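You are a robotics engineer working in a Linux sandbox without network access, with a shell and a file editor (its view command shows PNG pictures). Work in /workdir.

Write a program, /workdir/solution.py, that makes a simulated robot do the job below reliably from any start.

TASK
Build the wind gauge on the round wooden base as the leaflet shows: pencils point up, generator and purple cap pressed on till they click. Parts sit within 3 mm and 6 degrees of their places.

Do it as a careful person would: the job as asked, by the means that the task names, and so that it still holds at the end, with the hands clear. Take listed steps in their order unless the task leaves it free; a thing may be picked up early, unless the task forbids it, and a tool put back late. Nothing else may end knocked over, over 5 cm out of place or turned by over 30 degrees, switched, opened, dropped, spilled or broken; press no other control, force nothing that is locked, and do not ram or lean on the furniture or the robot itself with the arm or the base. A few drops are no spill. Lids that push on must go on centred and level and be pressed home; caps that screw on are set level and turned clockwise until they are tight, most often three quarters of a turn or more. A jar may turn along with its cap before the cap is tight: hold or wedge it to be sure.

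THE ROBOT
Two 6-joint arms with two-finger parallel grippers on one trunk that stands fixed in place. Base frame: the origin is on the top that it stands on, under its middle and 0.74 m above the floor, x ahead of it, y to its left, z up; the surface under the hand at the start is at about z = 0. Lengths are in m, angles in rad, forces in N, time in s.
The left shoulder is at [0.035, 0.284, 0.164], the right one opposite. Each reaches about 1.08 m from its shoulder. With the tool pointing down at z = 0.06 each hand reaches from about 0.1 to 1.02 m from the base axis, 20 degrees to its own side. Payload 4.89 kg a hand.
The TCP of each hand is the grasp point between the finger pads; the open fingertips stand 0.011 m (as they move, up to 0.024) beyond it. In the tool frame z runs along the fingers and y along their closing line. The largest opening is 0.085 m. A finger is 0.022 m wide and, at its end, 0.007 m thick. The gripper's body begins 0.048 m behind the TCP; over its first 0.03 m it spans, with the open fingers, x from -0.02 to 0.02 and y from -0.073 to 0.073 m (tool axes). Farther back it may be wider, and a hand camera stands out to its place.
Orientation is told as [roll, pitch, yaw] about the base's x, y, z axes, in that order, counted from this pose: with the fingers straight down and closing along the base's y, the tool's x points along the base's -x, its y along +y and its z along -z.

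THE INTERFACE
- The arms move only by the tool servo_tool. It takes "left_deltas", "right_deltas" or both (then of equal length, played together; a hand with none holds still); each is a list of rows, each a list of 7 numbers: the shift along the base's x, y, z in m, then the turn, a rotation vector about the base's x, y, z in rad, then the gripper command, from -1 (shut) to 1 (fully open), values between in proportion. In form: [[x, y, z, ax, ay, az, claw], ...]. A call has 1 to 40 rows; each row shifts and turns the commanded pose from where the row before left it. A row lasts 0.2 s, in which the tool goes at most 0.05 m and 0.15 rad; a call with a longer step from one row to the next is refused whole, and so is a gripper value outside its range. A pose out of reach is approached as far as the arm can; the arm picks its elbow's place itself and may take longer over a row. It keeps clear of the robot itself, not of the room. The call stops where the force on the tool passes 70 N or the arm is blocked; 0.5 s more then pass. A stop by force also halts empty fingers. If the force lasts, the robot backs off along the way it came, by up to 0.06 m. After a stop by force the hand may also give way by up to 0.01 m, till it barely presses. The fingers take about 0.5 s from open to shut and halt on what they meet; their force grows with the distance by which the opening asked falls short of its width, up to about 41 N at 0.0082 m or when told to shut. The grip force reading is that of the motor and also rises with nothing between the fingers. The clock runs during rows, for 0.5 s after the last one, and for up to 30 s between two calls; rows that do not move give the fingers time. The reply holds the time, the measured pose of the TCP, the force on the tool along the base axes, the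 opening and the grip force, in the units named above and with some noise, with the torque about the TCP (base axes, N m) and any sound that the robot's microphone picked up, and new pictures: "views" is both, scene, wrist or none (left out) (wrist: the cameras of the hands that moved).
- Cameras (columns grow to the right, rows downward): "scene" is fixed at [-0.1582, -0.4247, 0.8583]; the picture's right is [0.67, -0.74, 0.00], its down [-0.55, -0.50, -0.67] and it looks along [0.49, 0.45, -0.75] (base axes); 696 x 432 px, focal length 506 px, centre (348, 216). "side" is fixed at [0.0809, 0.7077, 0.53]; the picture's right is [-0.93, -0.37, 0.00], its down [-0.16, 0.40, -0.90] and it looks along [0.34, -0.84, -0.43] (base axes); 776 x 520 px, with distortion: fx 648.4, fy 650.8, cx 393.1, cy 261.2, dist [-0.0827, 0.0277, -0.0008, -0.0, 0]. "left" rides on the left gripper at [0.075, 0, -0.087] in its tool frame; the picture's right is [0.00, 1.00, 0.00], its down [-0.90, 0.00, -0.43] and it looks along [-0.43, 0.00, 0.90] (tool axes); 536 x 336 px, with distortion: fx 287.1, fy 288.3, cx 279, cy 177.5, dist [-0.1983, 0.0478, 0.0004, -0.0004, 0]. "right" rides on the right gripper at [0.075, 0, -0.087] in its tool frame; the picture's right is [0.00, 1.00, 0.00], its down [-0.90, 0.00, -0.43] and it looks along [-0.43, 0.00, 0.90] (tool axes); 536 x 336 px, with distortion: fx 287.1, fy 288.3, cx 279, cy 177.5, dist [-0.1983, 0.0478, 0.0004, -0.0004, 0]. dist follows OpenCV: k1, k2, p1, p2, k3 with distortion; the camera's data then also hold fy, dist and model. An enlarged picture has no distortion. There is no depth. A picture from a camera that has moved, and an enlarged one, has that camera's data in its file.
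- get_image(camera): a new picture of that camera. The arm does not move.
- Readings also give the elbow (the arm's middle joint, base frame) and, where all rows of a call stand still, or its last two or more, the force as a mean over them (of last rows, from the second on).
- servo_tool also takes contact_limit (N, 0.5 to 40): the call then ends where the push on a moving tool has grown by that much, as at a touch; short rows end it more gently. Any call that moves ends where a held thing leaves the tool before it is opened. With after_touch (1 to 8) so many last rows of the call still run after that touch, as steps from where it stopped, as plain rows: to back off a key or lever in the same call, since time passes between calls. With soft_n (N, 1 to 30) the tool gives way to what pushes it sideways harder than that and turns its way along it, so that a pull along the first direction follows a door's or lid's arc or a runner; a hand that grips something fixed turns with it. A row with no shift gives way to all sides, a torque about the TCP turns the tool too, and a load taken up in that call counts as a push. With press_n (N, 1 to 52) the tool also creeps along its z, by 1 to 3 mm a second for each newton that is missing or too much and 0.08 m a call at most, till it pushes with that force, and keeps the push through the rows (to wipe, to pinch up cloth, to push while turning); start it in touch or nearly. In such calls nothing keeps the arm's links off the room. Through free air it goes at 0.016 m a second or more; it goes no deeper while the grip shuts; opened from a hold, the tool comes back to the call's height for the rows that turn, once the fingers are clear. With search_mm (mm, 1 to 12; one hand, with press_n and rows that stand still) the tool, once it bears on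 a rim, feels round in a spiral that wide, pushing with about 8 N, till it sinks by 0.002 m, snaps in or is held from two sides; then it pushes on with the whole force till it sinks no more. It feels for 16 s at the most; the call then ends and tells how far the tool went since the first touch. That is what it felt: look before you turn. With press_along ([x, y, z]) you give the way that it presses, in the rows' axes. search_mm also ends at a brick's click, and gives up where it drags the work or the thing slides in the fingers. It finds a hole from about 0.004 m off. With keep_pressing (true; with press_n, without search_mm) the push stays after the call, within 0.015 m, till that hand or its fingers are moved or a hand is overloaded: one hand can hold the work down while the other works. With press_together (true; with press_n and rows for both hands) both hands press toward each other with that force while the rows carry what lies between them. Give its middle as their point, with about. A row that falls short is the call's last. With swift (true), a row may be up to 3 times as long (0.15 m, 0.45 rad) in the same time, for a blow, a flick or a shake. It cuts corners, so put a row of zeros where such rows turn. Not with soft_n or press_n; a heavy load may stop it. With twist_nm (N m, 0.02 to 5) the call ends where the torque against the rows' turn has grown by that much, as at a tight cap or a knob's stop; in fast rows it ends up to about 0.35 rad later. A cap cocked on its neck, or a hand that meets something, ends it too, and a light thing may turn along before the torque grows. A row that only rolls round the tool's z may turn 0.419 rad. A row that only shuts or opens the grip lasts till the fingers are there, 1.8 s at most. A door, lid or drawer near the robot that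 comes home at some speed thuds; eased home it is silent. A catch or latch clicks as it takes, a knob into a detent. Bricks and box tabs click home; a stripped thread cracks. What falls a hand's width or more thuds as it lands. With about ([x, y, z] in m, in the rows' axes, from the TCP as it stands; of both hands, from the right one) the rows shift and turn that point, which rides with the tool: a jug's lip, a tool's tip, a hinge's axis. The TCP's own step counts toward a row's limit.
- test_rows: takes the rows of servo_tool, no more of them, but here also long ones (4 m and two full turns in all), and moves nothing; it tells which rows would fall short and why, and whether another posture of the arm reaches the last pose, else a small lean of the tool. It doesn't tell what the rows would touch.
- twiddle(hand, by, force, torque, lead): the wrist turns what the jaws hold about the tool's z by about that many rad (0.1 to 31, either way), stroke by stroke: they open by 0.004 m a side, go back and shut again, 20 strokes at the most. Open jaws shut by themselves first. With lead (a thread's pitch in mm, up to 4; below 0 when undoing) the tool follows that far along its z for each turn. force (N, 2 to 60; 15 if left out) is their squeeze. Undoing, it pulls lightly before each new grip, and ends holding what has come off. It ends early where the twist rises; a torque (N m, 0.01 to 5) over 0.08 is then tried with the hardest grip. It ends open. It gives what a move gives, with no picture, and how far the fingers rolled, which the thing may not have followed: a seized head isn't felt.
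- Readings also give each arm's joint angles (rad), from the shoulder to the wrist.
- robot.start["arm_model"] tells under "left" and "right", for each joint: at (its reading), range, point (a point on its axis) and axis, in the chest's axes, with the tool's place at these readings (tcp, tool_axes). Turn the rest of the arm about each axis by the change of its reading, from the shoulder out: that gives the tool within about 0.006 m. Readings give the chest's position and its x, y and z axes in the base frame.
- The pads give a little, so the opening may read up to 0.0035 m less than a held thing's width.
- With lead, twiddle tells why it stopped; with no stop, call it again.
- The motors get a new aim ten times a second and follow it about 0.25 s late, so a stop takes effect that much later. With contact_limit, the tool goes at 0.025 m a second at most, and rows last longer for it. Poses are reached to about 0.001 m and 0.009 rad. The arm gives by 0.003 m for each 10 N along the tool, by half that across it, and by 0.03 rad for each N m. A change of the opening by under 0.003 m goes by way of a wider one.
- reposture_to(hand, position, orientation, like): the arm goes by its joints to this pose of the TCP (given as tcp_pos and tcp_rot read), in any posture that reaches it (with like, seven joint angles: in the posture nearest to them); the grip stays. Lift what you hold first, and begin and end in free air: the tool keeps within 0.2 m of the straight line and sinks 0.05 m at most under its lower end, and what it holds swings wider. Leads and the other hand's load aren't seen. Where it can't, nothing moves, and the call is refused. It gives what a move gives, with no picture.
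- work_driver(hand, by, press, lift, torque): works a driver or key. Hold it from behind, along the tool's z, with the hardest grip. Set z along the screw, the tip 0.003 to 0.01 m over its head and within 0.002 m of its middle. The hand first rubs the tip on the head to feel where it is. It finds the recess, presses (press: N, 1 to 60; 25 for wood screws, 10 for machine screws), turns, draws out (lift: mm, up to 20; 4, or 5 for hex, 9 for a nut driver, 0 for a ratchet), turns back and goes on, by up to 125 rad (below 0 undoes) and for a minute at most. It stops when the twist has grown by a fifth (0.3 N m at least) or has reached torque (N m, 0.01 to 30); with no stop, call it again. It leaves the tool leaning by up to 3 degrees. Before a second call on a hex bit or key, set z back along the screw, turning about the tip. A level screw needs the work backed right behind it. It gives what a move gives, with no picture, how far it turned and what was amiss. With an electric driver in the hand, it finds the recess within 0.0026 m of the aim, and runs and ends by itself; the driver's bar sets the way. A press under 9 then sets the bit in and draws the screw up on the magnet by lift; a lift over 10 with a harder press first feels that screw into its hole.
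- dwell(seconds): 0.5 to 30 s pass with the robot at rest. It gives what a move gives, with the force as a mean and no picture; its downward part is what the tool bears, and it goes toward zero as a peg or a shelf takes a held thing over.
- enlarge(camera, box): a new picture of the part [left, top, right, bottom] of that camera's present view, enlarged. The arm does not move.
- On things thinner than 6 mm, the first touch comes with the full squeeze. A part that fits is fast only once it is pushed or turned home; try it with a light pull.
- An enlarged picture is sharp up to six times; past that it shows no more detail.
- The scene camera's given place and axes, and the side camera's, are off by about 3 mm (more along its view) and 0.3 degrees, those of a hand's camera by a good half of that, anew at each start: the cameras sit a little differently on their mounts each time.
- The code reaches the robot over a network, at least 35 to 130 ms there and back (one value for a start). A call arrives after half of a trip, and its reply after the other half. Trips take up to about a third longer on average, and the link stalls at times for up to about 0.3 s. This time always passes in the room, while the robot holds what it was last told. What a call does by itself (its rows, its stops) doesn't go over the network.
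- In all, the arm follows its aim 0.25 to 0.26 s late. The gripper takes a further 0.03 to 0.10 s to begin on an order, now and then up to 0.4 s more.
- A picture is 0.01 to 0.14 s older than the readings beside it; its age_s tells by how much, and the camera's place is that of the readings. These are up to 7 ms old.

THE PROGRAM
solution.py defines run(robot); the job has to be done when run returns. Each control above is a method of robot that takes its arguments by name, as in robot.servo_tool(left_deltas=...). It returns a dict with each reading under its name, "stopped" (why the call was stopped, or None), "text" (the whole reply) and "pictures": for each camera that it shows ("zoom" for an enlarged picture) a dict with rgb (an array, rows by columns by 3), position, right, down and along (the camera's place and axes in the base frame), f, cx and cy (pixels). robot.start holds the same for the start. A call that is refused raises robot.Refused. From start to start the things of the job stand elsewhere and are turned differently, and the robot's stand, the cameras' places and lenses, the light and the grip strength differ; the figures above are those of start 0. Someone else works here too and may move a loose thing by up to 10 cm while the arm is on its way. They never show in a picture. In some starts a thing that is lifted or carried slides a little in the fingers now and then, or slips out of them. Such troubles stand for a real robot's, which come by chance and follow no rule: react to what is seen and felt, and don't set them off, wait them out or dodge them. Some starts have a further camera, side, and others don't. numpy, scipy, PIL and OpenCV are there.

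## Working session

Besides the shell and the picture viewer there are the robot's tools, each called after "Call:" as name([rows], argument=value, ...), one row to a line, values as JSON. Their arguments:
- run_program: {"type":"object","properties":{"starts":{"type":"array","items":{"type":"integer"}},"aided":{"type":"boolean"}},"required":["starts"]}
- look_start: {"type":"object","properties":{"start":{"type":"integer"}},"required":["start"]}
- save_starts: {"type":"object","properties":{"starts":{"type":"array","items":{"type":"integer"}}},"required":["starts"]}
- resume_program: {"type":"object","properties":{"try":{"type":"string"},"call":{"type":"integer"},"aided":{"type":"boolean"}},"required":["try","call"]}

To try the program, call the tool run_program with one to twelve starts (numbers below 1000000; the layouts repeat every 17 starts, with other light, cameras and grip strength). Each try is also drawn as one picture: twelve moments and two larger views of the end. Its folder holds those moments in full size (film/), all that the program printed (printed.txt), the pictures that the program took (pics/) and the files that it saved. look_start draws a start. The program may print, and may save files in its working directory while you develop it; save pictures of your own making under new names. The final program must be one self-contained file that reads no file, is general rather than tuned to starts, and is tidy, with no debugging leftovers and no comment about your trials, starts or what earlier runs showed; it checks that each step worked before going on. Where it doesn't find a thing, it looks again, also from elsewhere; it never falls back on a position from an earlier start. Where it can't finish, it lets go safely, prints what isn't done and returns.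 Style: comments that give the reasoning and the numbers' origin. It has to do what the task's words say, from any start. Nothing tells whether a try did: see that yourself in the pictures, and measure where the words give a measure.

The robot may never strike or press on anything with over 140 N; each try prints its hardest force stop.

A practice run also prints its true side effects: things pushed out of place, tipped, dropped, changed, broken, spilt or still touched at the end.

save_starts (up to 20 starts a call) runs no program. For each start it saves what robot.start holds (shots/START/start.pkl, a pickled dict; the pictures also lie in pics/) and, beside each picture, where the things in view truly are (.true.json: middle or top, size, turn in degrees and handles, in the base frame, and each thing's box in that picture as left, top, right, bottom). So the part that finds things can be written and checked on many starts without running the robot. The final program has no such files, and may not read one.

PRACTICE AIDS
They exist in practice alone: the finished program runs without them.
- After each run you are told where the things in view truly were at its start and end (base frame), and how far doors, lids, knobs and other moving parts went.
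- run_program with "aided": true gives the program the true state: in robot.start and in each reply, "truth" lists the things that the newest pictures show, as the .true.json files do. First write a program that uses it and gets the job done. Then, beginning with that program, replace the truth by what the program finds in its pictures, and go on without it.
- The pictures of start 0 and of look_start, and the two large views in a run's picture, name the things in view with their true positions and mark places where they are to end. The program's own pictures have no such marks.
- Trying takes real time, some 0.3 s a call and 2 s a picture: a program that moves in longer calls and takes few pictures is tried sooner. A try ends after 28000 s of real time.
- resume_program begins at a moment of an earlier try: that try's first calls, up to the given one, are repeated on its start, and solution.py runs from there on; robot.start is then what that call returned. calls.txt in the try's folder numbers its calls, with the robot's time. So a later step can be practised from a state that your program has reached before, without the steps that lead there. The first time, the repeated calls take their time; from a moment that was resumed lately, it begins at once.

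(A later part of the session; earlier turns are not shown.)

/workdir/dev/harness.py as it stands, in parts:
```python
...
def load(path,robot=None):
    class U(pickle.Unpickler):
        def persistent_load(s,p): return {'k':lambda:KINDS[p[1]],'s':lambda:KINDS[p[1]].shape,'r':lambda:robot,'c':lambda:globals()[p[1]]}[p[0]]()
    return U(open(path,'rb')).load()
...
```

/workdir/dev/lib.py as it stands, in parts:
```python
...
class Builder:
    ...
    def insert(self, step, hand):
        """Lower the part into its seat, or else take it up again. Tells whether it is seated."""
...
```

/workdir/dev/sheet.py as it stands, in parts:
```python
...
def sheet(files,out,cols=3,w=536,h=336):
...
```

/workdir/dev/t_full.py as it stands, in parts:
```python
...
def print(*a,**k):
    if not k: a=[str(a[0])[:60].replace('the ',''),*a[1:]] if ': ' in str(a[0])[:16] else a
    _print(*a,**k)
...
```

```bash
cd /workdir; cat src/45_vision.py
```

```text
# --------------------------------------------------------------------------------------------
# Measuring in pictures

def camera_frame(picture):
    axes = Rotation.from_matrix(np.c_[picture["right"], picture["down"], picture["along"]])
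    return frame(axes.as_matrix(), picture["position"])


def sample(image, pixels):
    """The image's values at an array [rows, columns, 2] of pixel positions."""
    return cv2.remap(image, np.float32(pixels), None, cv2.INTER_LINEAR, borderMode=cv2.BORDER_REPLICATE)


def relative_slopes(rgb):
    """The colours' gradients along x and y, relative to the brightness there."""
    scale = 8 * (cv2.GaussianBlur(rgb.max(2), (0, 0), 6) + 40)[..., None]
    return [cv2.Sobel(rgb, -1, dx, 1 - dx) / scale for dx in (1, 0)]


def clearness(rise):
    """How sure an edge with that relative gradient is, from 0 to 1."""
    excess = np.maximum(rise - 0.004, 0)  # 0.004 is the grain's share
    return excess / (excess + 0.015)


# Hue (degrees), saturation and brightness, least and most: what the parts show under warm and
# cold, dim and glaring light, with some room to spare.
TINTS = {"red": ((-15, 0.5, 0.1), (10, 1, 1)), "orange": ((11, 0.56, 0.1), (33, 1, 1)),
         "yellow": ((28, 0.42, 0.1), (55, 1, 1)), "green": ((105, 0.3, 0.1), (165, 1, 1)),
         "blue": ((205, 0.36, 0.1), (235, 1, 1)), "purple": ((258, 0.24, 0.1), (320, 1, 1)),
         "white": ((-20, 0, 0.28), (340, 0.3, 1)), "metal": ((-20, 0, 0.12), (340, 0.3, 1)),
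         "black": ((-20, 0, 0), (340, 0.35, 0.36)), "wood": ((22, 0.2, 0.15), (55, 0.6, 1))}
GREYS = ("white", "metal", "black")


def shades(colour):
    """The colours that one can be mistaken for."""
    return next(family for family in (GREYS, ("wood", "yellow", "orange"), (colour,)) if colour in family)


def grown(mask, pixels):
    size = 2 * int(np.ceil(pixels)) + 1
    return cv2.dilate(np.uint8(mask), cv2.getStructuringElement(cv2.MORPH_ELLIPSE, (size, size))) > 0


def distinct(spots, along, cell):
    """One of each bunch of edge points that a picture can't tell apart, by place and direction."""
    directions = np.round(np.arctan2(along[:, 1], along[:, 0]) * 3 / np.pi) % 3
    return np.sort(np.unique(np.c_[np.round(spots / cell), directions] @ (1 << 22, 4, 1), return_index=True)[1])


def in_sight(points, eye, arms, blockers):
    """Which of the points neither an arm (tool pose, opening, balls) nor a blocker hides from the eye."""
    shown = np.ones(len(points), bool)
    for tool, opening, centres, radii in arms:
        along = np.clip(unit(points - eye) @ (centres - eye).T, 0, length(points - eye)[:, None])
        shown &= np.all(length(centres - eye) ** 2 - along ** 2 > radii ** 2, 1)
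        middles, halves = gripper_boxes(opening)
        count = 6 if length(eye - tool[:3, 3]) < 0.125 else 10  # a camera doesn't see itself
        middles = np.r_[middles[:count], middles[:count] * (1, -1, 1)]
        halves = np.tile(halves[:count], (2, 1)) + 0.8 * MM
        local = carry(inverse(tool), points)[:, None]
        enter, leave = box_crossing(local - middles, carry(inverse(tool), eye) - local, halves)
        shown &= ~np.any(enter < np.minimum(leave, 1), 1)
    for thing in blockers:
        if shown.any():
            back = inverse(thing.pose)
            shown[shown] = ~thing.shape.hides(carry(back, points[shown]), carry(back, eye))
    return shown


class View:
    """An enlarged picture (which has no distortion), with its camera and where the arms were."""
    interest = np.ones((1, 1), np.float32)  # how much the edges count at each pixel

    def __init__(self, picture, hand, mount, mount_error, arms):
        self.rgb = np.float32(picture["rgb"])
        self.hand, self.arms = hand, arms
        # The picture's axes have more digits than the tool's. But its place is off by an amount
        # that doesn't turn with the hand, so the place is taken from the TCP's.
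        self.told = camera_frame(picture)
        self.told[:3, 3] = arms[HANDS.index(hand)][0][:3, 3] - self.told[:3, :3] @ inverse(mount)[:3, 3]
        self.camera = self.told @ mount_error
        # The given centre counts from the picture's corner, array indices from a pixel's middle.
        self.focal, self.centre = picture["f"], np.array([picture["cx"], picture["cy"]]) - 0.5

    @property
    def eye(self):
        return self.camera[:3, 3]

    @cached_property
    def slopes(self):
        return [slope * self.interest[..., None] for slope in relative_slopes(cv2.GaussianBlur(self.rgb, (0, 0), 1.0))]

    def without_lines(self, scale):
        """The picture without the mat's grid, whose lines are 0.6 mm wide; scale is in pixels a metre."""
        return cv2.morphologyEx(self.rgb, cv2.MORPH_OPEN, np.ones((2 * int(0.6 * MM * scale) + 3,) * 2))

    @cached_property
    def hsv(self):
        hsv = cv2.cvtColor(cv2.GaussianBlur(self.rgb, (0, 0), 0.8) / 256, cv2.COLOR_RGB2HSV)
        hsv[..., 0] = (hsv[..., 0] + 20) % 360 - 20
        return hsv

    def tinted(self, colours):
        return np.any([cv2.inRange(self.hsv, *TINTS[colour]) for colour in colours], 0)

    def within(self, mask):
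        """The same picture, in which only the edges within a mask count."""
        view = copy(self)
        vars(view).pop("slopes", None)
        view.interest = self.interest * mask
        return view

    def only(self, colours):
        return self.within(grown(self.tinted(colours), 1 + self.focal / 250))

    def silhouette(self, things, margin):
        """The pixels that things cover, with a margin round them."""
        rows, columns = self.rgb.shape[:2]
        covered = np.zeros((rows, columns), bool)
        for thing in things:
            pixels, depths = self.project(thing.points())
            if depths.min() > 0.02:
                mask = np.zeros((rows + 2, columns + 2), bool)
                mask[tuple(np.clip(pixels + 1.5, 0, (columns + 1, rows + 1)).astype(int).T[::-1])] = True
                covered |= grown(mask[1:-1, 1:-1], 1 + (margin + MM) * self.focal / depths.mean())
        return covered

    def project(self, points):
        local = carry(inverse(self.camera), points)
        return self.centre + self.focal * local[..., :2] / local[..., 2:], local[..., 2]

    def rays(self, pixels):
        flat = (np.asarray(pixels) - self.centre) / self.focal
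        return unit(np.concatenate([flat, np.ones_like(flat[..., :1])], -1) @ self.camera[:3, :3].T)

    def on_level(self, pixels, height):
        """The points at that height which the pixels show."""
        rays = self.rays(pixels)
        return self.eye + rays * ((height - self.eye[2]) / rays[..., 2:])

    def shows(self, points, blockers=()):
        """Which of the points are in the picture, and hidden neither by an arm nor by a blocker."""
        pixels, depths = self.project(points)
        shown = (depths > 0) & np.all((pixels > 3) & (pixels < np.subtract(self.rgb.shape[1::-1], 4)), 1)
        shown[shown] = in_sight(points[shown], self.eye, self.arms, blockers)
        return shown

    def edges_of(self, shape, pose, blockers=()):
        """The points and tangents, in the shape's frame, of the edges that this picture shows."""
        points, normals, tangents = shape.edges(carry(inverse(pose), self.eye))
        shown = self.shows(carry(pose, points + 0.1 * MM * normals), blockers)
        points, tangents = points[shown], tangents[shown]
        pixels, ahead = (self.project(carry(pose, each))[0] for each in (points, points + MM * tangents))
        kept = distinct(pixels, ahead - pixels, 3)
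        return points[kept], tangents[kept]

    def match(self, points, tangents, reach):
        """Seek each model edge within reach in the picture, across its direction.

        Returns how far off it is found (in metres at its distance), how clear it is there
        (0 to 1), and the direction in space in which that offset counts.
        """
        pixels, depths = self.project(points)
        along = unit(self.project(points + 0.1 * MM * tangents)[0] - pixels)
        across = along[:, ::-1] * (1, -1)
        span = max(reach * self.focal / np.median(depths), 2.0)
        steps = np.linspace(-span, span, 2 * int(np.ceil(span)) + 3)
        dx, dy = (sample(slope, pixels[:, None] + steps[:, None] * across[:, None]) for slope in self.slopes)
        rise, skew = (length(dx * way[:, :1, None] + dy * way[:, 1:, None]) for way in (across, along))
        before, here, after = rise[:, :-2], rise[:, 1:-1], rise[:, 2:]
        offsets = steps[1:-1] + (steps[1] - steps[0]) * np.clip(
            (before - after) / np.minimum(2 * (before - 2 * here + after), -1e-9), -0.5, 0.5)
        clear = clearness(here - 1.5 * skew[:, 1:-1]) * ((here > before) & (here >= after))
        best = np.arange(len(points)), np.argmax(clear * np.exp(-2 * (offsets / span) ** 2), 1)
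        flat = (pixels - self.centre) / self.focal
        ways = np.c_[across, -np.sum(across * flat, 1)] @ self.camera[:3, :3].T
        return offsets[best] * depths / self.focal, clear[best], ways


class Cutout:
    """The surroundings of a spot in a picture, turned to face the spot and scaled to cells."""
    BINS = 12  # of an edge's direction

    def __init__(self, view, spot, radius, cell):
        self.spot, self.cell, self.count = spot, cell, int(radius / cell) + 2
        self.distance = length(spot - view.eye)
        self.axes = (swing(view.camera[:3, 2], spot - view.eye) @ view.camera)[:3, :3]
        self.eye = view.eye
        cells = np.moveaxis(np.mgrid[-self.count:self.count + 1, -self.count:self.count + 1][::-1], 0, -1)
        grid = spot + cell * cells @ self.axes[:, :2].T
        scale = view.focal / self.distance
        plain = view.without_lines(scale) if cell > 0.7 * MM else view.rgb
        smooth = cv2.GaussianBlur(plain, (0, 0), max(0.7, 0.55 * cell * scale))
        pixels = view.project(grid)[0]
        self.rgb = sample(smooth, pixels)
        coarse = view.shows(grid[::3, ::3].reshape(-1, 3)).reshape(grid[::3, ::3].shape[:2])
        self.shown = np.kron(coarse, np.ones((3, 3), bool))[:len(grid), :len(grid)]
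        self.maps = self.edge_maps(cells + self.count, self.shown * sample(view.interest, pixels))

    def edge_maps(self, pixels, interest):
        """For each direction, how clearly an edge that runs across it passes near each cell."""
        dx, dy = relative_slopes(self.rgb)
        xx, xy, yy = (np.sum(a * b, 2) for a, b in ((dx, dx), (dx, dy), (dy, dy)))
        rise, angle = np.sqrt(np.hypot(xx - yy, 2 * xy)), np.arctan2(2 * xy, xx - yy) / 2
        across = np.stack([np.cos(angle), np.sin(angle)], -1)
        crest = (rise >= sample(rise, pixels + across)) & (rise > sample(rise, pixels - across))
        clear = clearness(rise) * crest * interest
        apart = np.abs((angle / np.pi * self.BINS - np.arange(self.BINS)[:, None, None] + self.BINS / 2)
                       % self.BINS - self.BINS / 2)
        lines = np.float32(clear * np.clip(2 - apart, 0, 1))
        return np.array([np.minimum(2.7 * cv2.GaussianBlur(each, (0, 0), 1.1), 1) for each in lines])

    def template(self, points, tangents):
        """The rows of cells (map, down, right), counted from the middle, that edges fall on."""
        local, along = (points - self.eye) @ self.axes, tangents @ self.axes
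        flat = local[..., :2] / local[..., 2:]
        along = along[..., :2] - flat * along[..., 2:]
        bins = np.round(np.arctan2(along[..., 0], -along[..., 1]) / np.pi * self.BINS) % self.BINS
        return np.concatenate([bins[..., None], np.round(flat[..., ::-1] * self.distance / self.cell)], -1).astype(int)

    def scores(self, cells, reach):
        """The mean of the maps over each template's cells, for all shifts within reach."""
        steps = int(reach / self.cell)
        windows = np.lib.stride_tricks.sliding_window_view(self.maps, (2 * steps + 1,) * 2, (1, 2))
        down, right = np.moveaxis(np.clip(cells[..., 1:] + self.count - steps, 0, 2 * (self.count - steps)), -1, 0)
        return windows[cells[..., 0], down, right].mean(-3)

    def best_shift(self, scores):
        """The shift in space that belongs to the highest of the scores."""
        cells = np.array(np.unravel_index(np.argmax(scores), scores.shape)) - len(scores) // 2
        return self.axes[:, :2] @ cells[::-1] * self.cell


# Turns to try, in units of their spread: none, and some strewn evenly (by a sequence of
# irrational steps) over twice the spread.
TRIAL_TURNS = 4 * ((0.5 + np.arange(60)[:, None] * 1.22074408 ** -np.arange(1, 4)) % 1 - 0.5)


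def nudge(shape, pose, views, reach, firmness, blockers=()):
    """The pose, shifted and turned to where the shape's edges as a whole match all the pictures best."""
    spot, radius, cell = carry(pose, shape.middle), length(shape.half), max(reach / 14, 0.35 * MM)
    shifts = np.moveaxis(np.mgrid[-14:15, -14:15, -14:15], 0, -1).reshape(29, -1, 3) * reach / 14
    weights, axes = np.linalg.eigh(firmness[3:, 3:])
    spreads = np.minimum(weights ** -0.5, 0.5 * reach / radius)
    trials = TRIAL_TURNS[:int(2 * np.prod(1 + spreads * radius / cell))]
    twists = trials * spreads @ axes.T
    rotations = Rotation.from_rotvec(twists).as_matrix().transpose(0, 2, 1)
    # A change has to be worth a few edge points, and more where the pose is firmly known.
    total = np.float32(-np.sum((shifts @ firmness[:3, :3] / 2 + 4 * shifts / reach ** 2) * shifts, -1)
                       - np.sum(trials ** 2, 1)[:, None, None] / 2)
    for view in views:
        points, tangents = view.edges_of(shape, pose, blockers)
        if len(points) > 10:
            cut, some = Cutout(view, spot, radius + 2 * reach, cell), slice(None, None, len(points) // 200 + 1)
            templates = cut.template((carry(pose, points[some]) - spot) @ rotations + spot,
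                                     tangents[some] @ pose[:3, :3].T @ rotations)
            places = np.float32(shifts @ cut.axes[:, :2] / cell + int(reach / cell))
            total += [len(points) * sample(cut.scores(cells, reach), places) for cells in templates]
    twist, *place = np.unravel_index(np.argmax(total), total.shape)
    return shift(*spot + shifts[tuple(place)]) @ turn(twists[twist]) @ shift(*-spot) @ pose


def stiffness(shifts, turns, axes=np.eye(3)):
    """How firmly a pose is known, from the spreads of its shifts and turns along the given axes."""
    both = np.kron(np.eye(2), axes)
    return both @ np.diag(1 / np.r_[np.ones(3) * shifts, np.ones(3) * turns] ** 2) @ both.T


EDGE_SPREAD = 0.4 * MM  # taken as one edge point's error; neighbours err together, hence so large


def edge_equations(view, pose, points, tangents, reach):
    """Weighted linear equations for the step that brings the edges onto the picture's."""
    points = carry(pose, points)
    offsets, clear, ways = view.match(points, tangents @ pose[:3, :3].T, reach)
    weights = np.sqrt(clear / (1 + (3 * offsets / reach) ** 2)) / EDGE_SPREAD
    return points, ways * weights[:, None], offsets * weights


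def settle(shape, pose, views, width, firmness, blockers):
    """Draw the shape's edges onto the pictures' edges, from within a width of them."""
    prior = pose
    for stage, width in enumerate(np.geomspace(width, 0.6 * MM, 10)):
        if stage % 4 == 0:
            seen = [(view, *view.edges_of(shape, pose, blockers)) for view in views]
        left, right = firmness.copy(), firmness @ difference(pose, prior)
        for view, points, tangents in seen:
            if len(points):
                points, ways, offsets = edge_equations(view, pose, points, tangents, width)
                rows = np.c_[ways, np.cross(points - pose[:3, 3], ways)]
                left, right = left + rows.T @ rows, right + rows.T @ offsets
        # The damping holds what the edges don't tell, such as a round part's turn about its axis.
        pose = moved(pose, np.linalg.solve(left + stiffness(0.002, 0.05), right))
    return pose


def fit(shape, pose, views, reach, firmness, blockers=()):
    """The pose within reach of the given one at which the shape's edges lie on the pictures' edges."""
    near = min(reach, 5 * MM)
    found = settle(shape, nudge(shape, pose, views, near, firmness, blockers), views,
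                   np.clip(near / 2, 1.2 * MM, 2 * MM), firmness, blockers)
    if reach > near:  # a wide search is coarse, so it has to do clearly better
        rival = fit(shape, nudge(shape, pose, views, reach, firmness, blockers), views, near, firmness, blockers)
        if 0.9 * evidence(shape, rival, views, blockers) > evidence(shape, found, views, blockers) + 5:
            return rival
    return found


def support(shape, pose, views, blockers=()):
    """For each picture, how well each edge point that should show in it is borne out (0 to 1)."""
    found = []
    for view in views:
        points, tangents = view.edges_of(shape, pose, blockers)
        if len(points) == 0:
            found.append(np.zeros(0))
            continue
        points = carry(pose, points)
        offsets, clear, _ = view.match(points, tangents @ pose[:3, :3].T, 0.8 * MM)
        slack = 0.25 * MM + 0.7 * view.project(points)[1] / view.focal
        found.append(np.minimum(2 * clear, 1) * np.exp(-0.5 * (offsets / slack) ** 2))
    return found


def evidence(shape, pose, views, blockers=()):
    """The count of edge points that are borne out, less the share of all that chance would give."""
    return np.sum(np.concatenate(support(shape, pose, views, blockers)) - 0.35)


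def calibrate(shape, pose, views, blockers=()):
    """Fit a shape's pose together with the errors of the cameras' mounts.

    A mount's error turns with its hand while the shape stays, so pictures from many sides
    tell them apart. Corrects the views; returns the pose and the errors.
    """
    errors = {hand: np.eye(4) for hand in HANDS}
    # The robot's notes put a hand camera's error at a few millimetres and tenths of a degree.
    firmness = np.diag(np.r_[np.diag(stiffness(0.02, 0.5)), np.tile(np.diag(stiffness(0.003, 0.3 * DEG)), 2)])
    seen = []
    for view in views:  # each picture gets a pose of its own, to match its edges from
        view.camera = view.told
        own = fit(shape, pose, [view], 10 * MM, stiffness(0.006, 0.5 * DEG), blockers)
        local, tangents = view.edges_of(shape, own, blockers)
        points, ways, offsets = edge_equations(view, own, local, tangents, 0.6 * MM)
        ways = ways @ view.told[:3, :3]
        seen.append((view, local, ways, offsets + np.sum(ways * carry(inverse(view.told), points), 1)))
    for _ in range(4):
        left = firmness.copy()
        right = firmness @ np.concatenate([np.zeros(6)] + [difference(errors[h], np.eye(4)) for h in HANDS])
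        for view, local, ways, levels in seen:
            points, outside = carry(inverse(view.camera) @ pose, local), ways @ view.camera[:3, :3].T
            rows, first = np.zeros((len(points), 18)), 6 + 6 * HANDS.index(view.hand)
            rows[:, :6] = np.c_[outside, np.cross(local @ pose[:3, :3].T, outside)]
            rows[:, first:first + 6] = -np.c_[ways, np.cross(points, ways)]
            left, right = left + rows.T @ rows, right + rows.T @ (levels - np.sum(ways * points, 1))
        step = np.linalg.solve(left, right).reshape(3, 6)
        pose = moved(pose, step[0])
        errors = {hand: moved(errors[hand], change) for hand, change in zip(HANDS, step[1:])}
        for view in views:
            view.camera = view.told @ errors[view.hand]
    return pose, errors
```

```bash
cd /workdir; cat src/46_finding.py; cat dev/harness.py dev/t_full.py dev/fake.py dev/e_fake.py dev/e_why.py
```

```text
# --------------------------------------------------------------------------------------------
# Finding things in pictures

def lens_pixels(lens, local):
    """Where points, given in a camera's axes, fall in its plain picture."""
    flat = local[..., :2] / np.maximum(local[..., 2:], 0.01)
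    squares = np.minimum(np.sum(flat ** 2, -1, keepdims=True), 2)
    k1, k2 = lens.get("dist", (0, 0))[:2]
    return (lens["cx"], lens["cy"]) + lens["f"] * flat * (1 + k1 * squares + k2 * squares ** 2)


def ring_mean(image, inner, outer):
    """The image's mean over a ring round each cell; the radii are in cells."""
    radii = np.hypot(*np.ogrid[-outer:outer + 1, -outer:outer + 1])
    ring = (radii >= inner) & (radii <= outer)
    return cv2.filter2D(np.float32(image), -1, ring / ring.sum(), borderType=cv2.BORDER_CONSTANT)


def base_sightings(pictures):
    """Spots that look like the base from above, a wooden disc with blue on it; likeliest first."""
    cell = 3 * MM
    x, y = np.mgrid[0:0.68:cell, -0.8:0.8:cell]
    grid, total = np.dstack([x, y, np.full_like(x, 0.024)]), 0
    for picture in pictures:
        pixels = lens_pixels(picture, carry(inverse(camera_frame(picture)), grid))
        seen = np.all((pixels > 0) & (pixels < picture["rgb"].shape[1::-1]), -1)
        if seen.any():
            rgb = sample(np.float32(picture["rgb"]), pixels)
            warmth = (rgb[..., 0] - rgb[..., 2]) / (rgb.sum(-1) + 30)
            warmth -= np.median(warmth[seen])  # most of the bench is grey or white
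            wood, blue = seen & (warmth > 0.08) & (warmth < 0.4), seen & (warmth < -0.12)
            light = rgb.sum(-1) * seen
            contrast = (ring_mean(light * wood, 0, 19) / (ring_mean(wood, 0, 19) + 0.01)
                        / (ring_mean(light, 24, 30) / (ring_mean(seen, 24, 30) + 0.01) + 1))
            signs = (ring_mean(wood | blue, 0, 19) - ring_mean(wood | blue | ~seen, 24, 30),
                     ring_mean(wood, 0, 20), ring_mean(blue, 6, 17) / 0.08, (contrast - 0.9) / 0.3)
            total += np.prod(np.clip(signs, 0, 1), 0)
    peaks = (total == cv2.dilate(total, np.ones((31, 31)))) & (total > 0.1)
    return grid[peaks][np.argsort(-total[peaks])] * (1, 1, 0)


@lru_cache(None)
def aspects(kind):
    """How a part looks from all round, in steps of 15 degrees.

    Each aspect is the turn that takes the way to the eye to z, the length of the edges that
    show, and some of their points (counted from the part's middle) and tangents.
    """
    shape, found = kind.shape, []
    for tilt in range(0, 91 if kind.reversible else 181, 15):
        count = max(1, round(24 * np.sin(tilt * DEG) / kind.sides))
        for bearing in np.arange(count) * 360 / kind.sides / count:
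            rotation = swing(slanted(tilt, bearing), Z)[:3, :3]
            points, _, tangents = shape.edges(shape.middle + 0.3 * rotation[2])
            kept = distinct(points @ rotation[:2].T, tangents @ rotation[:2].T, 3 * MM)
            some = kept[np.linspace(0, len(kept) - 1, 90).astype(int)]
            found.append((rotation, len(kept), points[some] - shape.middle, tangents[some]))
    return found


def slant(rotations):
    """By how much a part's axis misses being upright or level, as it is when it rests on the flat."""
    tilts = np.arccos(np.clip(rotations[..., 2, 2], -1, 1))
    return tilts - np.round(tilts / (np.pi / 2)) * np.pi / 2


def guesses(kind, view, spot, count=5):
    """The poses, unlike each other, in which a part lying near a spot matches a picture best."""
    radius = length(kind.shape.half)
    reach = max(0.85 * radius, 14 * MM)
    cut = Cutout(view, spot, 1.15 * radius + reach, reach / 19)
    way = unit(view.eye - spot)
    spins = swing(Z, way)[:3, :3] @ Rotation.from_rotvec(np.arange(48)[:, None] * 7.5 * DEG * Z).as_matrix()
    found = []
    for rotation, size, *vectors in aspects(kind):
        rotations = spins @ rotation
        resting = np.abs(slant(rotations)) < 10 * DEG  # these are set straight, and preferred
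        rotations = Rotation.from_rotvec(unit(np.cross(rotations[:, :, 2], Z)) * (
            slant(rotations) * resting)[:, None]).as_matrix() @ rotations
        edges, tangents = (each @ rotations.transpose(0, 2, 1) for each in vectors)
        middles = spot - way * np.min(kind.shape.hull @ rotations[:, 2].T, 0)[:, None] / way[2]
        scores = cut.scores(cut.template(edges + middles[:, None], tangents), reach)
        merits = (scores.max((1, 2)) - 0.15) * size ** 0.3 * (1 + 0.1 * resting)
        found += zip(merits, rotations, middles, scores)
    poses = []
    for _, rotation, middle, scores in sorted(found, key=lambda entry: -entry[0])[:400]:
        pose = frame(rotation, middle + cut.best_shift(scores)) @ shift(*-kind.shape.middle)
        if all(apart(kind, pose, known) > 0.3 * radius for known in poses):
            poses.append(pose)
            if len(poses) == count:
                break
    return poses


def apart(kind, pose, other_pose):
    """How far the corners of a part lie from each other in two poses."""
    corners = Thing(kind, other_pose).corners()
    return length(Thing(kind, kind.aligned(pose, other_pose)).corners() - corners).mean()


def faces_shown(thing, view, blockers):
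    """The pixels of the faces that a thing turns to a camera, and the share of them that shows."""
    points = thing.points() + 0.3 * MM * thing.normals()
    points = points[np.sum(unit(view.eye - points) * thing.normals(), 1) > 0.35][::4]
    points = points[in_sight(points, view.eye, (), [thing])]
    shown = view.shows(points, blockers)
    return view.project(points[shown])[0], shown.mean()


def likeness(thing, view, blockers):
    """How well a picture bears out a thing's edges and its colour; NaN if too little of it shows."""
    pixels, share = faces_shown(thing, view, blockers)
    borne = support(thing.shape, thing.pose, [view.only(thing.colours)], blockers)[0]
    if share < 0.5 or len(borne) < 8:
        return np.nan
    return borne.mean() * min(sample(np.float32(view.tinted(thing.colours)), pixels[None]).mean() / 0.6, 1)


def recognise(kind, colour, views, spot, world, likely=()):
    """The part near a spot, in the pose that explains the pictures best.

    The first picture is searched, and the second too if it is enlarged; the likely poses are
    tried as well. The evidence counts the edge points that are borne out, less a share of all.
    """
    views = [view.only([colour, *kind.trimmings]) for view in views]
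    blockers = world.near(spot, 0.1)

    def weighed(pose, seen_in):
        part = Thing(kind, pose, colour, loose=True)
        buried = np.mean(part.points()[:, 2] < world.floor(part.points()) - 3 * MM)
        part.evidence = np.sum(np.concatenate(support(kind.shape, pose, seen_in, blockers)) - 0.35 - buried)
        return part

    reach = 4 * MM if len(views) == 1 else 14 * MM
    found = [weighed(fit(kind.shape, pose, views, reach, stiffness((4 * MM, 4 * MM, MM), 0.05), blockers), views)
             for pose in likely]
    for view in views[:1] + [view for view in views[1:2] if view.focal > 400]:
        # One picture hardly tells the distance: take it that the part lies on the ground...
        ground = world.ground(view.eye, spot)
        alike = [each for each in blockers if each.colour in shades(colour) and each.kind is not BASE]
        rest = view.within(~view.silhouette(alike, 0))
        parts = [weighed(fit(kind.shape, pose, [view], 5 * MM, stiffness((0.01, 0.01, MM), 0.15), blockers), [view])
                 for pose in guesses(kind, rest, ground)]
        for rank, part in enumerate(sorted(parts, key=lambda part: -part.evidence)[:3]):
            if len(views) == 1 or part.evidence < 10:
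                found += [weighed(part.pose, views)] if rank == 0 else []
                break
            # ...unless the others show it further along the line of sight.
            sight = swing(Z, view.eye - part.middle)[:3, :3]
            pose = nudge(kind.shape, part.pose, views, 24 * MM, stiffness((MM, MM, 0.01), 1, sight), blockers)
            found.append(weighed(fit(kind.shape, pose, views, 4 * MM, stiffness(0.005, 0.2), blockers), views))
    return max(found, key=lambda part: part.evidence)


def strays(view, world):
    """What a wide picture shows beyond the known things, as (spot, the colours it may have)."""
    rows, columns = view.rgb.shape[:2]
    pixels = np.moveaxis(np.mgrid[1:rows + 2:3, 1:columns + 2:3][::-1], 0, -1)
    ground, scale = view.on_level(pixels, MAT_TOP), view.focal / view.eye[2]

    def fine(mask):
        return np.kron(mask, np.ones((3, 3), bool))[:rows, :columns]

    free = np.all(np.abs(ground - world.foot) < (0.31, 0.48, 1), -1) & (view.rays(pixels)[..., 2] < -0.4)
    free[free] = view.shows(ground[free]) & (Boxes(world.furniture()).free_share(ground[free], view.eye) == 1)
    free = ~grown(~fine(free), 6)
    rims = [np.abs(world.off_mat(view.on_level(pixels, level))) < 3 * MM for level in (0, MAT_TOP / 2, MAT_TOP)]
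    rim, masks = grown(fine(np.any(rims, 0)), 2), {}
    # What has fallen on the base is more vivid than its wood, or paler.
    base, *things = *world.things, Thing(SOCKETS, world.things[0].pose)
    on_base = view.silhouette([base], 3 * MM)
    wood = view.hsv[on_base & view.tinted(["wood"]), 1]
    vividness = view.hsv[..., 1] - (np.median(wood) if len(wood) else 0.4)
    pale = ~grown(~on_base, 8 * MM * scale) & ~grown(vividness > -0.2, 1.5 * MM * scale)

    def unexplained(colour):
        known = [thing for thing in things if set(thing.colours) & set(shades(colour))]
        return free & ~view.silhouette(known, 3 * MM) & ~(on_base & (vividness < 0.15) & ("wood" in shades(colour)))

    for colour in [colour for colour in KIT if colour not in GREYS]:
        masks[colour,] = view.tinted([colour]) & unexplained(colour)
    masks["yellow",] &= ~rim  # the mat lies on a wooden board
    # Elsewhere the grey parts show by their edges, which are sharper than those of shadows.
    sharp, soft = (length(np.dstack(relative_slopes(cv2.GaussianBlur(view.without_lines(scale), (0, 0), blur))))
                   for blur in (0.8, 3))
    explained = view.silhouette(world.things, 3 * MM) | grown(np.any(list(masks.values()), 0), 3) | rim
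    masks[GREYS] = ((sharp - 1.2 * soft > 0.03) & ~explained | pale) & unexplained(GREYS[0])
    found = []
    for colours, mask in masks.items():
        spread = 0.35 * length(KIT[colours[0]][0].shape.half) * scale
        area = cv2.GaussianBlur(np.float32(mask), (0, 0), spread) * 2 * np.pi * (spread / scale) ** 2
        least = 70e-6 if colours == GREYS else 35e-6  # a third of what the faintest part gives
        peaks = (area > least) & (area == cv2.dilate(area, np.ones((int(3 * spread),) * 2)))
        spots = view.on_level(np.argwhere(peaks)[np.argsort(-area[peaks]), ::-1], MAT_TOP + 8 * MM)
        found += [(spot, colours) for spot in spots]
    return found



import pickle,time,sys,io,traceback,os
LOG=open('log.txt','w',buffering=1)
def log(*a): print(*a,file=LOG)
np.set_printoptions(precision=2,suppress=True,linewidth=200)
KINDS={k.name:k for k in [BASE,SOCKETS,HOLDER,PEG,STAND,STOPS,*[v[0] for v in KIT.values()]]}
class Proxy:
    def __init__(s,robot,n0=0): s._r=robot; s.start=robot.start; s.Refused=robot.Refused; s.n=n0; s.pics=0; s.t=0; s.truth={}; s.seen={}
    def __getattr__(s,name):
        f=getattr(s._r,name)
        def call(**kw):
            t=time.time(); r=f(**kw); s.t+=time.time()-t
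            s.n+=1
            if name=='enlarge': s.pics+=1; s.truth=r.get('truth'); s.seen.update({(t['name'],tuple(t['centre'])):t for t in s.truth or [] if 'centre' in t})
            elif name=='servo_tool':
                h='left' if 'left_deltas' in kw else 'right'; rows=np.array(kw[h+'_deltas'])
                o={k:v for k,v in kw.items() if 'deltas' not in k and k!='press_along'}
                log(f"   #{s.n} t{r['time']} {h[0]} {len(rows)}r d{rows[:,:3].sum(0)*1000} c{rows[-1,6]:.2f} {o} -> {np.array(r[h+'_tcp_pos'])*1000} F{r.get(h+'_mean force',r[h+'_ft_force'])} op{r[h+'_opening']*1000:.1f}",r['stopped'] or '')
            if 'text' in r and name!='enlarge':
                extra=[l for l in r['text'].split('\n') if not l.startswith(('time','left_','right_','chest','left joints','right joints','truth'))]
                if extra: log('      TEXT',extra,[k for k in r if not k.startswith(('left','right','chest')) and k not in('time','text','pictures','stopped','truth')])
            return r
        return call
class Pk(pickle.Pickler):
    def persistent_id(s,o):
        if isinstance(o,Kind): return ('k',o.name)
        if isinstance(o,Shape): return ('s',[k.name for k in KINDS.values() if k.shape is o][0])
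        if isinstance(o,Proxy): return ('r',0)
        if isinstance(o,type) and o.__name__ in globals() and globals()[o.__name__] is o and o.__module__==Kind.__module__: return ('c',o.__name__)
def save(obj,path):
    with open(path,'wb') as f: Pk(f).dump(obj)
def load(path,robot=None):
    class U(pickle.Unpickler):
        def persistent_load(s,p): return {'k':lambda:KINDS[p[1]],'s':lambda:KINDS[p[1]].shape,'r':lambda:robot,'c':lambda:globals()[p[1]]}[p[0]]()
    return U(open(path,'rb')).load()
View.__getstate__=lambda s:{k:(np.uint8(v) if k=='rgb' else v) for k,v in s.__dict__.items() if k in('rgb','hand','arms','told','camera','focal','centre')}
View.__setstate__=lambda s,d:s.__dict__.update({**d,'rgb':np.float32(d['rgb'])})
def d6(a,b): d=difference(a,b); return np.r_[d[:3]/MM,d[3:]/DEG]
def overlay(view,shape,pose,blockers):
    pts,tg=view.edges_of(shape,pose,blockers); img=cv2.resize(np.uint8(view.rgb),None,fx=2,fy=2,interpolation=cv2.INTER_CUBIC)
    if len(pts):
        for p,q in zip(view.project(carry(pose,pts))[0],support(shape,pose,[view],blockers)[0]):
            cv2.circle(img,tuple(np.int32(((p+0.5)*2-0.5)*16)),14,(255,0,255) if q<0.4 else (0,255,0),-1,cv2.LINE_AA,4)
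    return img
CUR={}
def wrap(cls,name,after=None,before=None):
    f=getattr(cls,name)
    def g(s,*a,**k):
        if before: before(s,*a,**k)
        else: log(' >',name)
        r=f(s,*a,**k)
        if after: after(r,s,*a,**k)
        return r
    setattr(cls,name,g)
def _refit(r,s,thing,views,*a,**k):
    n=CUR['robot'].n; CUR['k']=CUR.get('k',0)+1; tag=f"fit{n:03d}_{CUR['k']}_{thing.kind.name}"
    log(f"   {tag} moved{d6(CUR['p'],thing.pose)} at{thing.pose[:3,3]*1000} tilt{np.degrees(angle_between(thing.pose[:3,2],Z)):.1f} sc{np.array(r)}")
    bl=s.world.near(thing.middle,0.12,[thing])
    cv2.imwrite(tag+'.jpg',np.hstack([cv2.resize(overlay(v,thing.shape,thing.pose,bl),(804,498),interpolation=cv2.INTER_AREA) for v in views])[...,::-1])
    save((thing.kind,CUR['p'],thing.pose,views,a,k,bl),tag+'.pkl')
wrap(Eyes,'refit',_refit,lambda s,t,*a,**k:CUR.update(p=t.pose))
for _n in ('pick','close_on','let_go','hand_over','bring','take_aim','insert','put_down','loosen'): wrap(Builder,_n)
for _n in ('inspect','scan'): wrap(Eyes,_n)
wrap(Builder,'check',lambda r,s,step,part:log('  CHECK',step.title,d6(step.seat,step.kind.aligned(part.pose,step.seat))))
def _init(s,*a): log('  SETBACK',*a); Exception.__init__(s,*a)
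Setback.__init__=_init
def desc(h):
    T=h.tool; return f"{h.hand} w{h.grip.width/MM:.0f} lean{np.degrees(angle_between(T[:3,2],-Z)):.0f} az{np.degrees(heading(T[:3,0])):.0f} tip{carry(h.in_part,[0,0,tip_reach(h.grip.width)])/MM} gap{h.gap/MM:.0f} so{h.standoff} c{h.cost:.1f}+{h.grip.cost(h.depth):.1f}"
_plan=plan_grips
def plan_grips(*a,**k):
    t=time.time(); c,holds=_plan(*a,**k); log(f' plan {c:.1f} {time.time()-t:.1f}s')
    for h in holds or []: log('    ',desc(h))
    return c,holds

TK={'half pencil':PENCIL,'spacer sleeve':SLEEVE,'tower deck':DECK,'rotor hub':HUB,'wind scoop':SCOOP,'locking disc':DISC,'small generator':GENERATOR,'spindle cap':CAP}
def terr(th,truth):
    c=[np.array(t['centre']) for t in truth if TK.get(t['name']) is th.kind]
    return min([length(carry(p,th.shape.middle)-x) for p in th.pose@th.kind.symmetries for x in c],default=1)*1000
_rec=recognise
def recognise(kind,colour,views,spot,world,likely=()):
    t=time.time(); th=_rec(kind,colour,views,spot,world,likely); ev=th.evidence; bl=world.near(spot,0.1)
    CUR['k']=CUR.get('k',0)+1; tag=f"rec{CUR['robot'].n:03d}_{CUR['k']}_{colour}"
    log(f"   {tag} at{th.middle*1000} tilt{np.degrees(angle_between(th.pose[:3,2],Z)):.0f} ev{ev:.0f} like{np.array([likeness(th,v,bl) for v in views])} err{terr(th,CUR['robot'].seen.values()):.1f} t{time.time()-t:.1f}")
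    cv2.imwrite(tag+'.jpg',np.hstack([cv2.resize(overlay(v,th.shape,th.pose,bl),(536,332),interpolation=cv2.INTER_AREA) for v in views])[...,::-1])
    save((kind,colour,views,spot,world,likely),tag+'.pkl')
    return th

RESUME=''
STOP=15
def ck(b,p):
    s=b.setbacks; b.setbacks=None; b.eyes.recent=[]; save((b,p.start),f'ck_{p.n}.pkl'); b.setbacks=s
def guarded(f,*a):
    try: f(*a)
    except Setback: raise
    except Exception: traceback.print_exc(file=LOG); raise
_print=print
def print(*a,**k):
    if not k: a=[str(a[0])[:60].replace('the ',''),*a[1:]] if ': ' in str(a[0])[:16] else a
    _print(*a,**k)
def run(robot):
    t0=time.time()
    if RESUME:
        p=Proxy(robot,int(RESUME.split('_')[-1][:-4])); b,p.start=load(RESUME,p); b.rig.reading={**b.rig.reading,**robot.start}; b.rig.clicks=0; b.setbacks=Setback,robot.Refused,ValueError,cv2.error; CUR['robot']=p
    else:
        p=Proxy(robot); CUR['robot']=p; b=Builder(p)
    w=b.world
    try:
        if not RESUME:
            b.persist('survey',b.survey); log('survey short',{c:w.shortage(c) for c in KIT if w.shortage(c)},[(t.colour,round(terr(t,p.seen.values()))) for t in w.loose() if terr(t,p.seen.values())>3])
        for step in b.steps[:STOP]:
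            if step.part: continue
            ck(b,p); log('=====',step.title,'call',p.n,'pics',p.pics,'real',round(time.time()-t0),'in calls',round(p.t))
            if not b.persist(step.title,guarded,b.attempt,step): break
        ck(b,p)
        b.persist('back',guarded,b.stand_back)
    except Exception: print(traceback.format_exc()[-300:]); traceback.print_exc(file=LOG)
    log('end call',p.n,'pics',p.pics,'real',round(time.time()-t0),'in calls',round(p.t))
    print('done',sum(bool(s.part) for s in b.steps))
# kinematic stand-in for the robot: no vision, no physics; tests the planning
from ld import *
import io,contextlib
class Fake:
    class Refused(Exception): pass
    def __init__(s,start,reading):
        s.start=start; s.arms={h:Arm(start,h) for h in HANDS}; s.r=dict(reading); s.n=0; s.t=0; s.width={}; s.worst=[]
        s.T={h:frame(Rotation.from_euler('xyz',reading[h+'_tcp_rot']).as_matrix()@TOOL_DOWN,reading[h+'_tcp_pos']) for h in HANDS}
    def read(s,text='',stopped=None):
        s.n+=1; r=s.r=dict(s.r); r['stopped']=stopped; r['text']=text; r['heard']=None
        for h in HANDS:
            r[h+'_tcp_pos']=list(s.T[h][:3,3]); r[h+'_tcp_rot']=list(Rotation.from_matrix(s.T[h][:3,:3]@TOOL_DOWN).as_euler('xyz'))
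            r[h+'_joint angles']=list(np.insert(s.arms[h].joints(s.T[h])[0],2,0)); r[h+'_ft_force']=[0,0,0]
        return r
    def dwell(s,seconds): s.t+=1; return s.read()
    def servo_tool(s,**k):
        h='left' if 'left_deltas' in k else 'right'; rows=np.array(k[h+'_deltas']); s.t+=0.2*len(rows)+0.5; text=''
        assert length(rows[:,:3]).max()<=0.05 and length(rows[:,3:6]).max()<=0.15,rows
        o=other(h); ob=s.arms[o].bulk(s.arms[o].joints(s.T[o]))
        for row in rows:
            T=moved(s.T[h],row[:6]); q=s.arms[h].joints(T)
            if np.isnan(q).any(): text='out of reach (limits)'; s.worst.append('limit'); break
            g=ball_gap(s.arms[h].bulk(q),ob)[0]
            if g<-0.004 and not s.meeting: s.worst.append(f'arms {g*1000:.0f}')
            s.T[h]=T
        s.r[h+'_opening']=max((rows[-1,6]+1)/2*FULL_OPENING,s.width.get(h,0))
        return s.read(text)
    meeting=False
class FV:
    def __init__(s,rig,hand): s.hand=hand; s.camera=rig.pose(hand)@rig.mounts[hand]; s.eye=s.camera[:3,3]
    def shows(s,p,b=()): return np.ones(len(p),bool)
Rig.snap=lambda s,hand,points=None: FV(s,hand)
Eyes.refit=lambda s,t,views,*a: [1.0]*len(views)
Eyes.update=lambda s,*a: True
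Eyes.review=lambda s,hand,*a: FV(s.rig,hand)
Rig.trim=lambda *a: None
def _press(s,hand,way,force,most):
    st=CUR.get('step')
    if force>2: s.glide(hand,moved(s.pose(hand),way*max(most-3*MM,0))); s.clicks+=1
    else: s.glide(hand,moved(s.pose(hand),way*0.008))
Rig.press=_press
CUR={}
_co=Builder.close_on
def co(s,part,hold): s.rig.robot.width[hold.hand]=hold.grip.width; _co(s,part,hold)
Builder.close_on=co
_lg=Builder.let_go
def lg(s,hand,op): s.rig.robot.width[hand]=0; _lg(s,hand,op)
Builder.let_go=lg
_ho=Builder.hand_over
def ho(s,*a):
    s.rig.robot.meeting=True
    try: _ho(s,*a)
    finally: s.rig.robot.meeting=False
Builder.hand_over=ho
def fake(path):
    b,start=load(path); r=Fake(start,b.rig.reading); b.rig.robot=r; b.setbacks=(Setback,); b.rig.clicks=0
    for k,v in vars(Builder(r)).items(): vars(b).setdefault(k,v)
    for k,v in vars(Rig(r,b.world)).items(): vars(b.rig).setdefault(k,v)
    for k,v in vars(World()).items(): vars(b.world).setdefault(k,v)
    return b
def first_ck(d): return min(glob.glob(d+'/ck_*.pkl'),key=lambda f:int(f.split('_')[-1][:-4]))
def desc(h):
    T=h.tool; return f"{h.hand} w{h.grip.width/MM:.0f} lean{np.degrees(angle_between(T[:3,2],-Z)):.0f} az{np.degrees(heading(T[:3,2])):.0f} tip{carry(h.in_part,[0,0,tip_reach(h.grip.width)])/MM} gap{h.gap/MM:.0f} so{h.standoff} c{h.cost:.1f}+{h.grip.cost(h.depth):.1f}"
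from fake import *
Builder.ATTEMPTS=3
for n in sys.argv[1:]:
    b=fake(first_ck(glob.glob(f'runs/023_start{n}')[0])); t0=time.time(); print('==',n,flush=True)
    for step in b.steps:
        if not b.persist(step.title,b.attempt,step):
            b.persist('free',b.free_hands); p=b.world.loose(step.colour)[0]; p.pose,p.loose,step.part=step.seat,False,p
        if b.rig.robot.worst: print(step.title,b.rig.robot.worst[:4]); b.rig.robot.worst=[]
    b.persist('back',b.stand_back)
    print('  calls',b.rig.robot.n,'sim',round(b.rig.robot.t),'cpu',round(time.time()-t0),flush=True)
from fake import *
n,title=sys.argv[1:3]
Builder.ATTEMPTS=1
b=fake(first_ck(glob.glob(f'runs/023_start{n}')[0]))
names=['col']*4+['sho']*3+['upp']*7+['elb']*4+['for']*7+['w1']*2+['w2']*3+['w3']*4+['hand']*10+['load']
def why(rig,hand,q,beside):
    c,r=rig.balls(hand,q); ob=rig.obstacles(); D=box_distance(ob.offsets(c[0,4:]),ob.halves)-r[4:,None]; D[:3]+=0.04; i,j=np.unravel_index(D.argmin(),D.shape)
    c2,r2=rig.balls(other(hand),beside); G=length(c[0][:,None]-c2[0])-r[:,None]-r2; a,bb=np.unravel_index(G.argmin(),G.shape)
    return f"q{q} room {D.min()*1000:.0f} {names[i+4]}/box{j} own {rig.arms[hand].own_clearance(c[:,:44],r[:44])[0]*1000:.0f} other {G.min()*1000:.0f} {names[a]}/{names[bb]}"
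_r=Rig.route; LOGS=[]
def route(s,hand,start,goal,beside):
    t=time.time(); p=_r(s,hand,start,goal,beside)
    LOGS.append(f"  route {hand} {None if p is None else len(p)} {time.time()-t:.1f}s"+('' if p is not None else f"\n     from {why(s,hand,start,beside)}\n     to   {why(s,hand,goal,beside)}\n     beside {beside}")); return p
Rig.route=route
_t=Rig.travel
def travel(s,goals,still=None):
    LOGS.clear(); ok=_t(s,goals,still)
    if not ok and CUR.get('n',0)<int(sys.argv[3]): CUR['n']=CUR.get('n',0)+1; print('TRAVEL failed',sys._getframe(2).f_code.co_name,sys._getframe(3).f_code.co_name); print('\n'.join(LOGS))
    return ok
_a=Rig.aside
def aside(s,hand,busy,sights=()):
    r=_a(s,hand,busy,sights)
    if r is None and sys._getframe(1).f_code.co_name=='try_to_go': print('no aside',hand,busy[0])
    return r
for step in b.steps:
    if step.title==title: Rig.travel=travel; Rig.aside=aside
    if not b.persist(step.title,b.attempt,step):
        if step.title==title: break
        b.persist('free',b.free_hands); p=b.world.loose(step.colour)[0]; p.pose,p.loose,step.part=step.seat,False,p
    if step.title==title: break
```

```bash
cd /workdir; cp -r src /tmp/src_bak4; ls shots | tr '\n' ' '; ls shots/1 shots/1/pics; cat dev/ld.py dev/sheet.py | head -50; python - <<'E'
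import json
t=json.load(open('/workdir/shots/1/pics/'+[f for f in __import__('os').listdir('/workdir/shots/1/pics') if 'scene' in f and 'true' in f][0]))
print([x for x in (t if isinstance(t,list) else t.get('things',t)) if 'leaf' in str(x)])
E
```

```text
0 1 10 11 12 13 14 15 16 2 3 4 5 6 7 8 9 shots/1:
pics
start.pkl

shots/1/pics:
000_left.json
000_left.png
000_left.true.json
000_right.json
000_right.png
000_right.true.json
000_scene.json
000_scene.png
000_scene.true.json
000_side.json
000_side.png
000_side.true.json
import sys,pickle,time,glob
sys.path.insert(0,'/workdir/dev')
import os
_cwd=os.getcwd(); os.chdir('/tmp')
exec(compile(open('/workdir/dev/lib.py').read()+open('/workdir/dev/harness.py').read().split("CUR={}")[0],'/workdir/dev/lib.py','exec'))
os.chdir(_cwd)
from sheet import sheet
def ov(view,things,scale=2,crop=None,blockers=()):
    img=cv2.resize(np.uint8(view.rgb),None,fx=scale,fy=scale,interpolation=cv2.INTER_CUBIC); allp=[]
    for shape,pose in things:
        pts,tg=view.edges_of(shape,pose,blockers)
        if not len(pts): continue
        px=view.project(carry(pose,pts))[0]; allp.append(px)
        for p,q in zip(px,support(shape,pose,[view],blockers)[0]):
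            cv2.circle(img,tuple(np.int32(((p+0.5)*scale-0.5)*16)),14,(255,0,255) if q<0.4 else (0,255,0),-1,cv2.LINE_AA,4)
    if crop and allp:
        allp=np.concatenate(allp); lo=np.maximum((allp.min(0)-crop)*scale,0).astype(int); hi=((allp.max(0)+crop)*scale).astype(int)
        img=img[lo[1]:hi[1],lo[0]:hi[0]]
    return img
def show(imgs,out='/tmp/o.png',cols=3,w=640,h=400): sheet([np.ascontiguousarray(np.uint8(i)[...,::-1]) for i in imgs],out,cols,w,h)
def survey(n): return load(f'/workdir/dev/survey{n}.pkl')
SURVEYS=[1,2,4,5,6,7,8,10,11,12,14,15,16]
import sys,cv2,numpy as np,os
def sheet(files,out,cols=3,w=536,h=336):
    ims=[]
    for f in files:
        i=cv2.imread(f) if isinstance(f,str) else f
        s=min(w/i.shape[1],h/i.shape[0]); 
        if abs(s-1)>0.02: i=cv2.resize(i,None,fx=s,fy=s,interpolation=cv2.INTER_AREA if s<1 else cv2.INTER_CUBIC)
        c=np.zeros((h,w,3),np.uint8); i=i[:h,:w]; c[:i.shape[0],:i.shape[1]]=i
        if isinstance(f,str): cv2.putText(c,os.path.basename(f)[:-4],(3,14),0,0.5,(0,255,255),1)
        ims.append(c)
    while len(ims)%cols: ims.append(np.zeros((h,w,3),np.uint8))
    cv2.imwrite(out,np.vstack([np.hstack(ims[i:i+cols]) for i in range(0,len(ims),cols)]))
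if __name__=='__main__':
    sheet(sys.argv[3:],sys.argv[1],int(sys.argv[2]))
[{'name': 'wind gauge leaflet', 'centre': [0.612, 0.198, 0.133], 'size': [0.42, 0.193, 0.265], 'yaw': -89.0, 'tilt': 0, 'foot_top_z': [0.0, 0.265], 'box': [65, 123, 219, 412]}]
```

```bash
cd /workdir; python - <<'E'
import sys; sys.path.insert(0,'dev')
from sheet import sheet
sheet([f'shots/{n}/pics/000_scene.png' for n in (1,2,5,11,15,16)],'/tmp/o.png',3,560,348)
E
```

```text
(no output)
```

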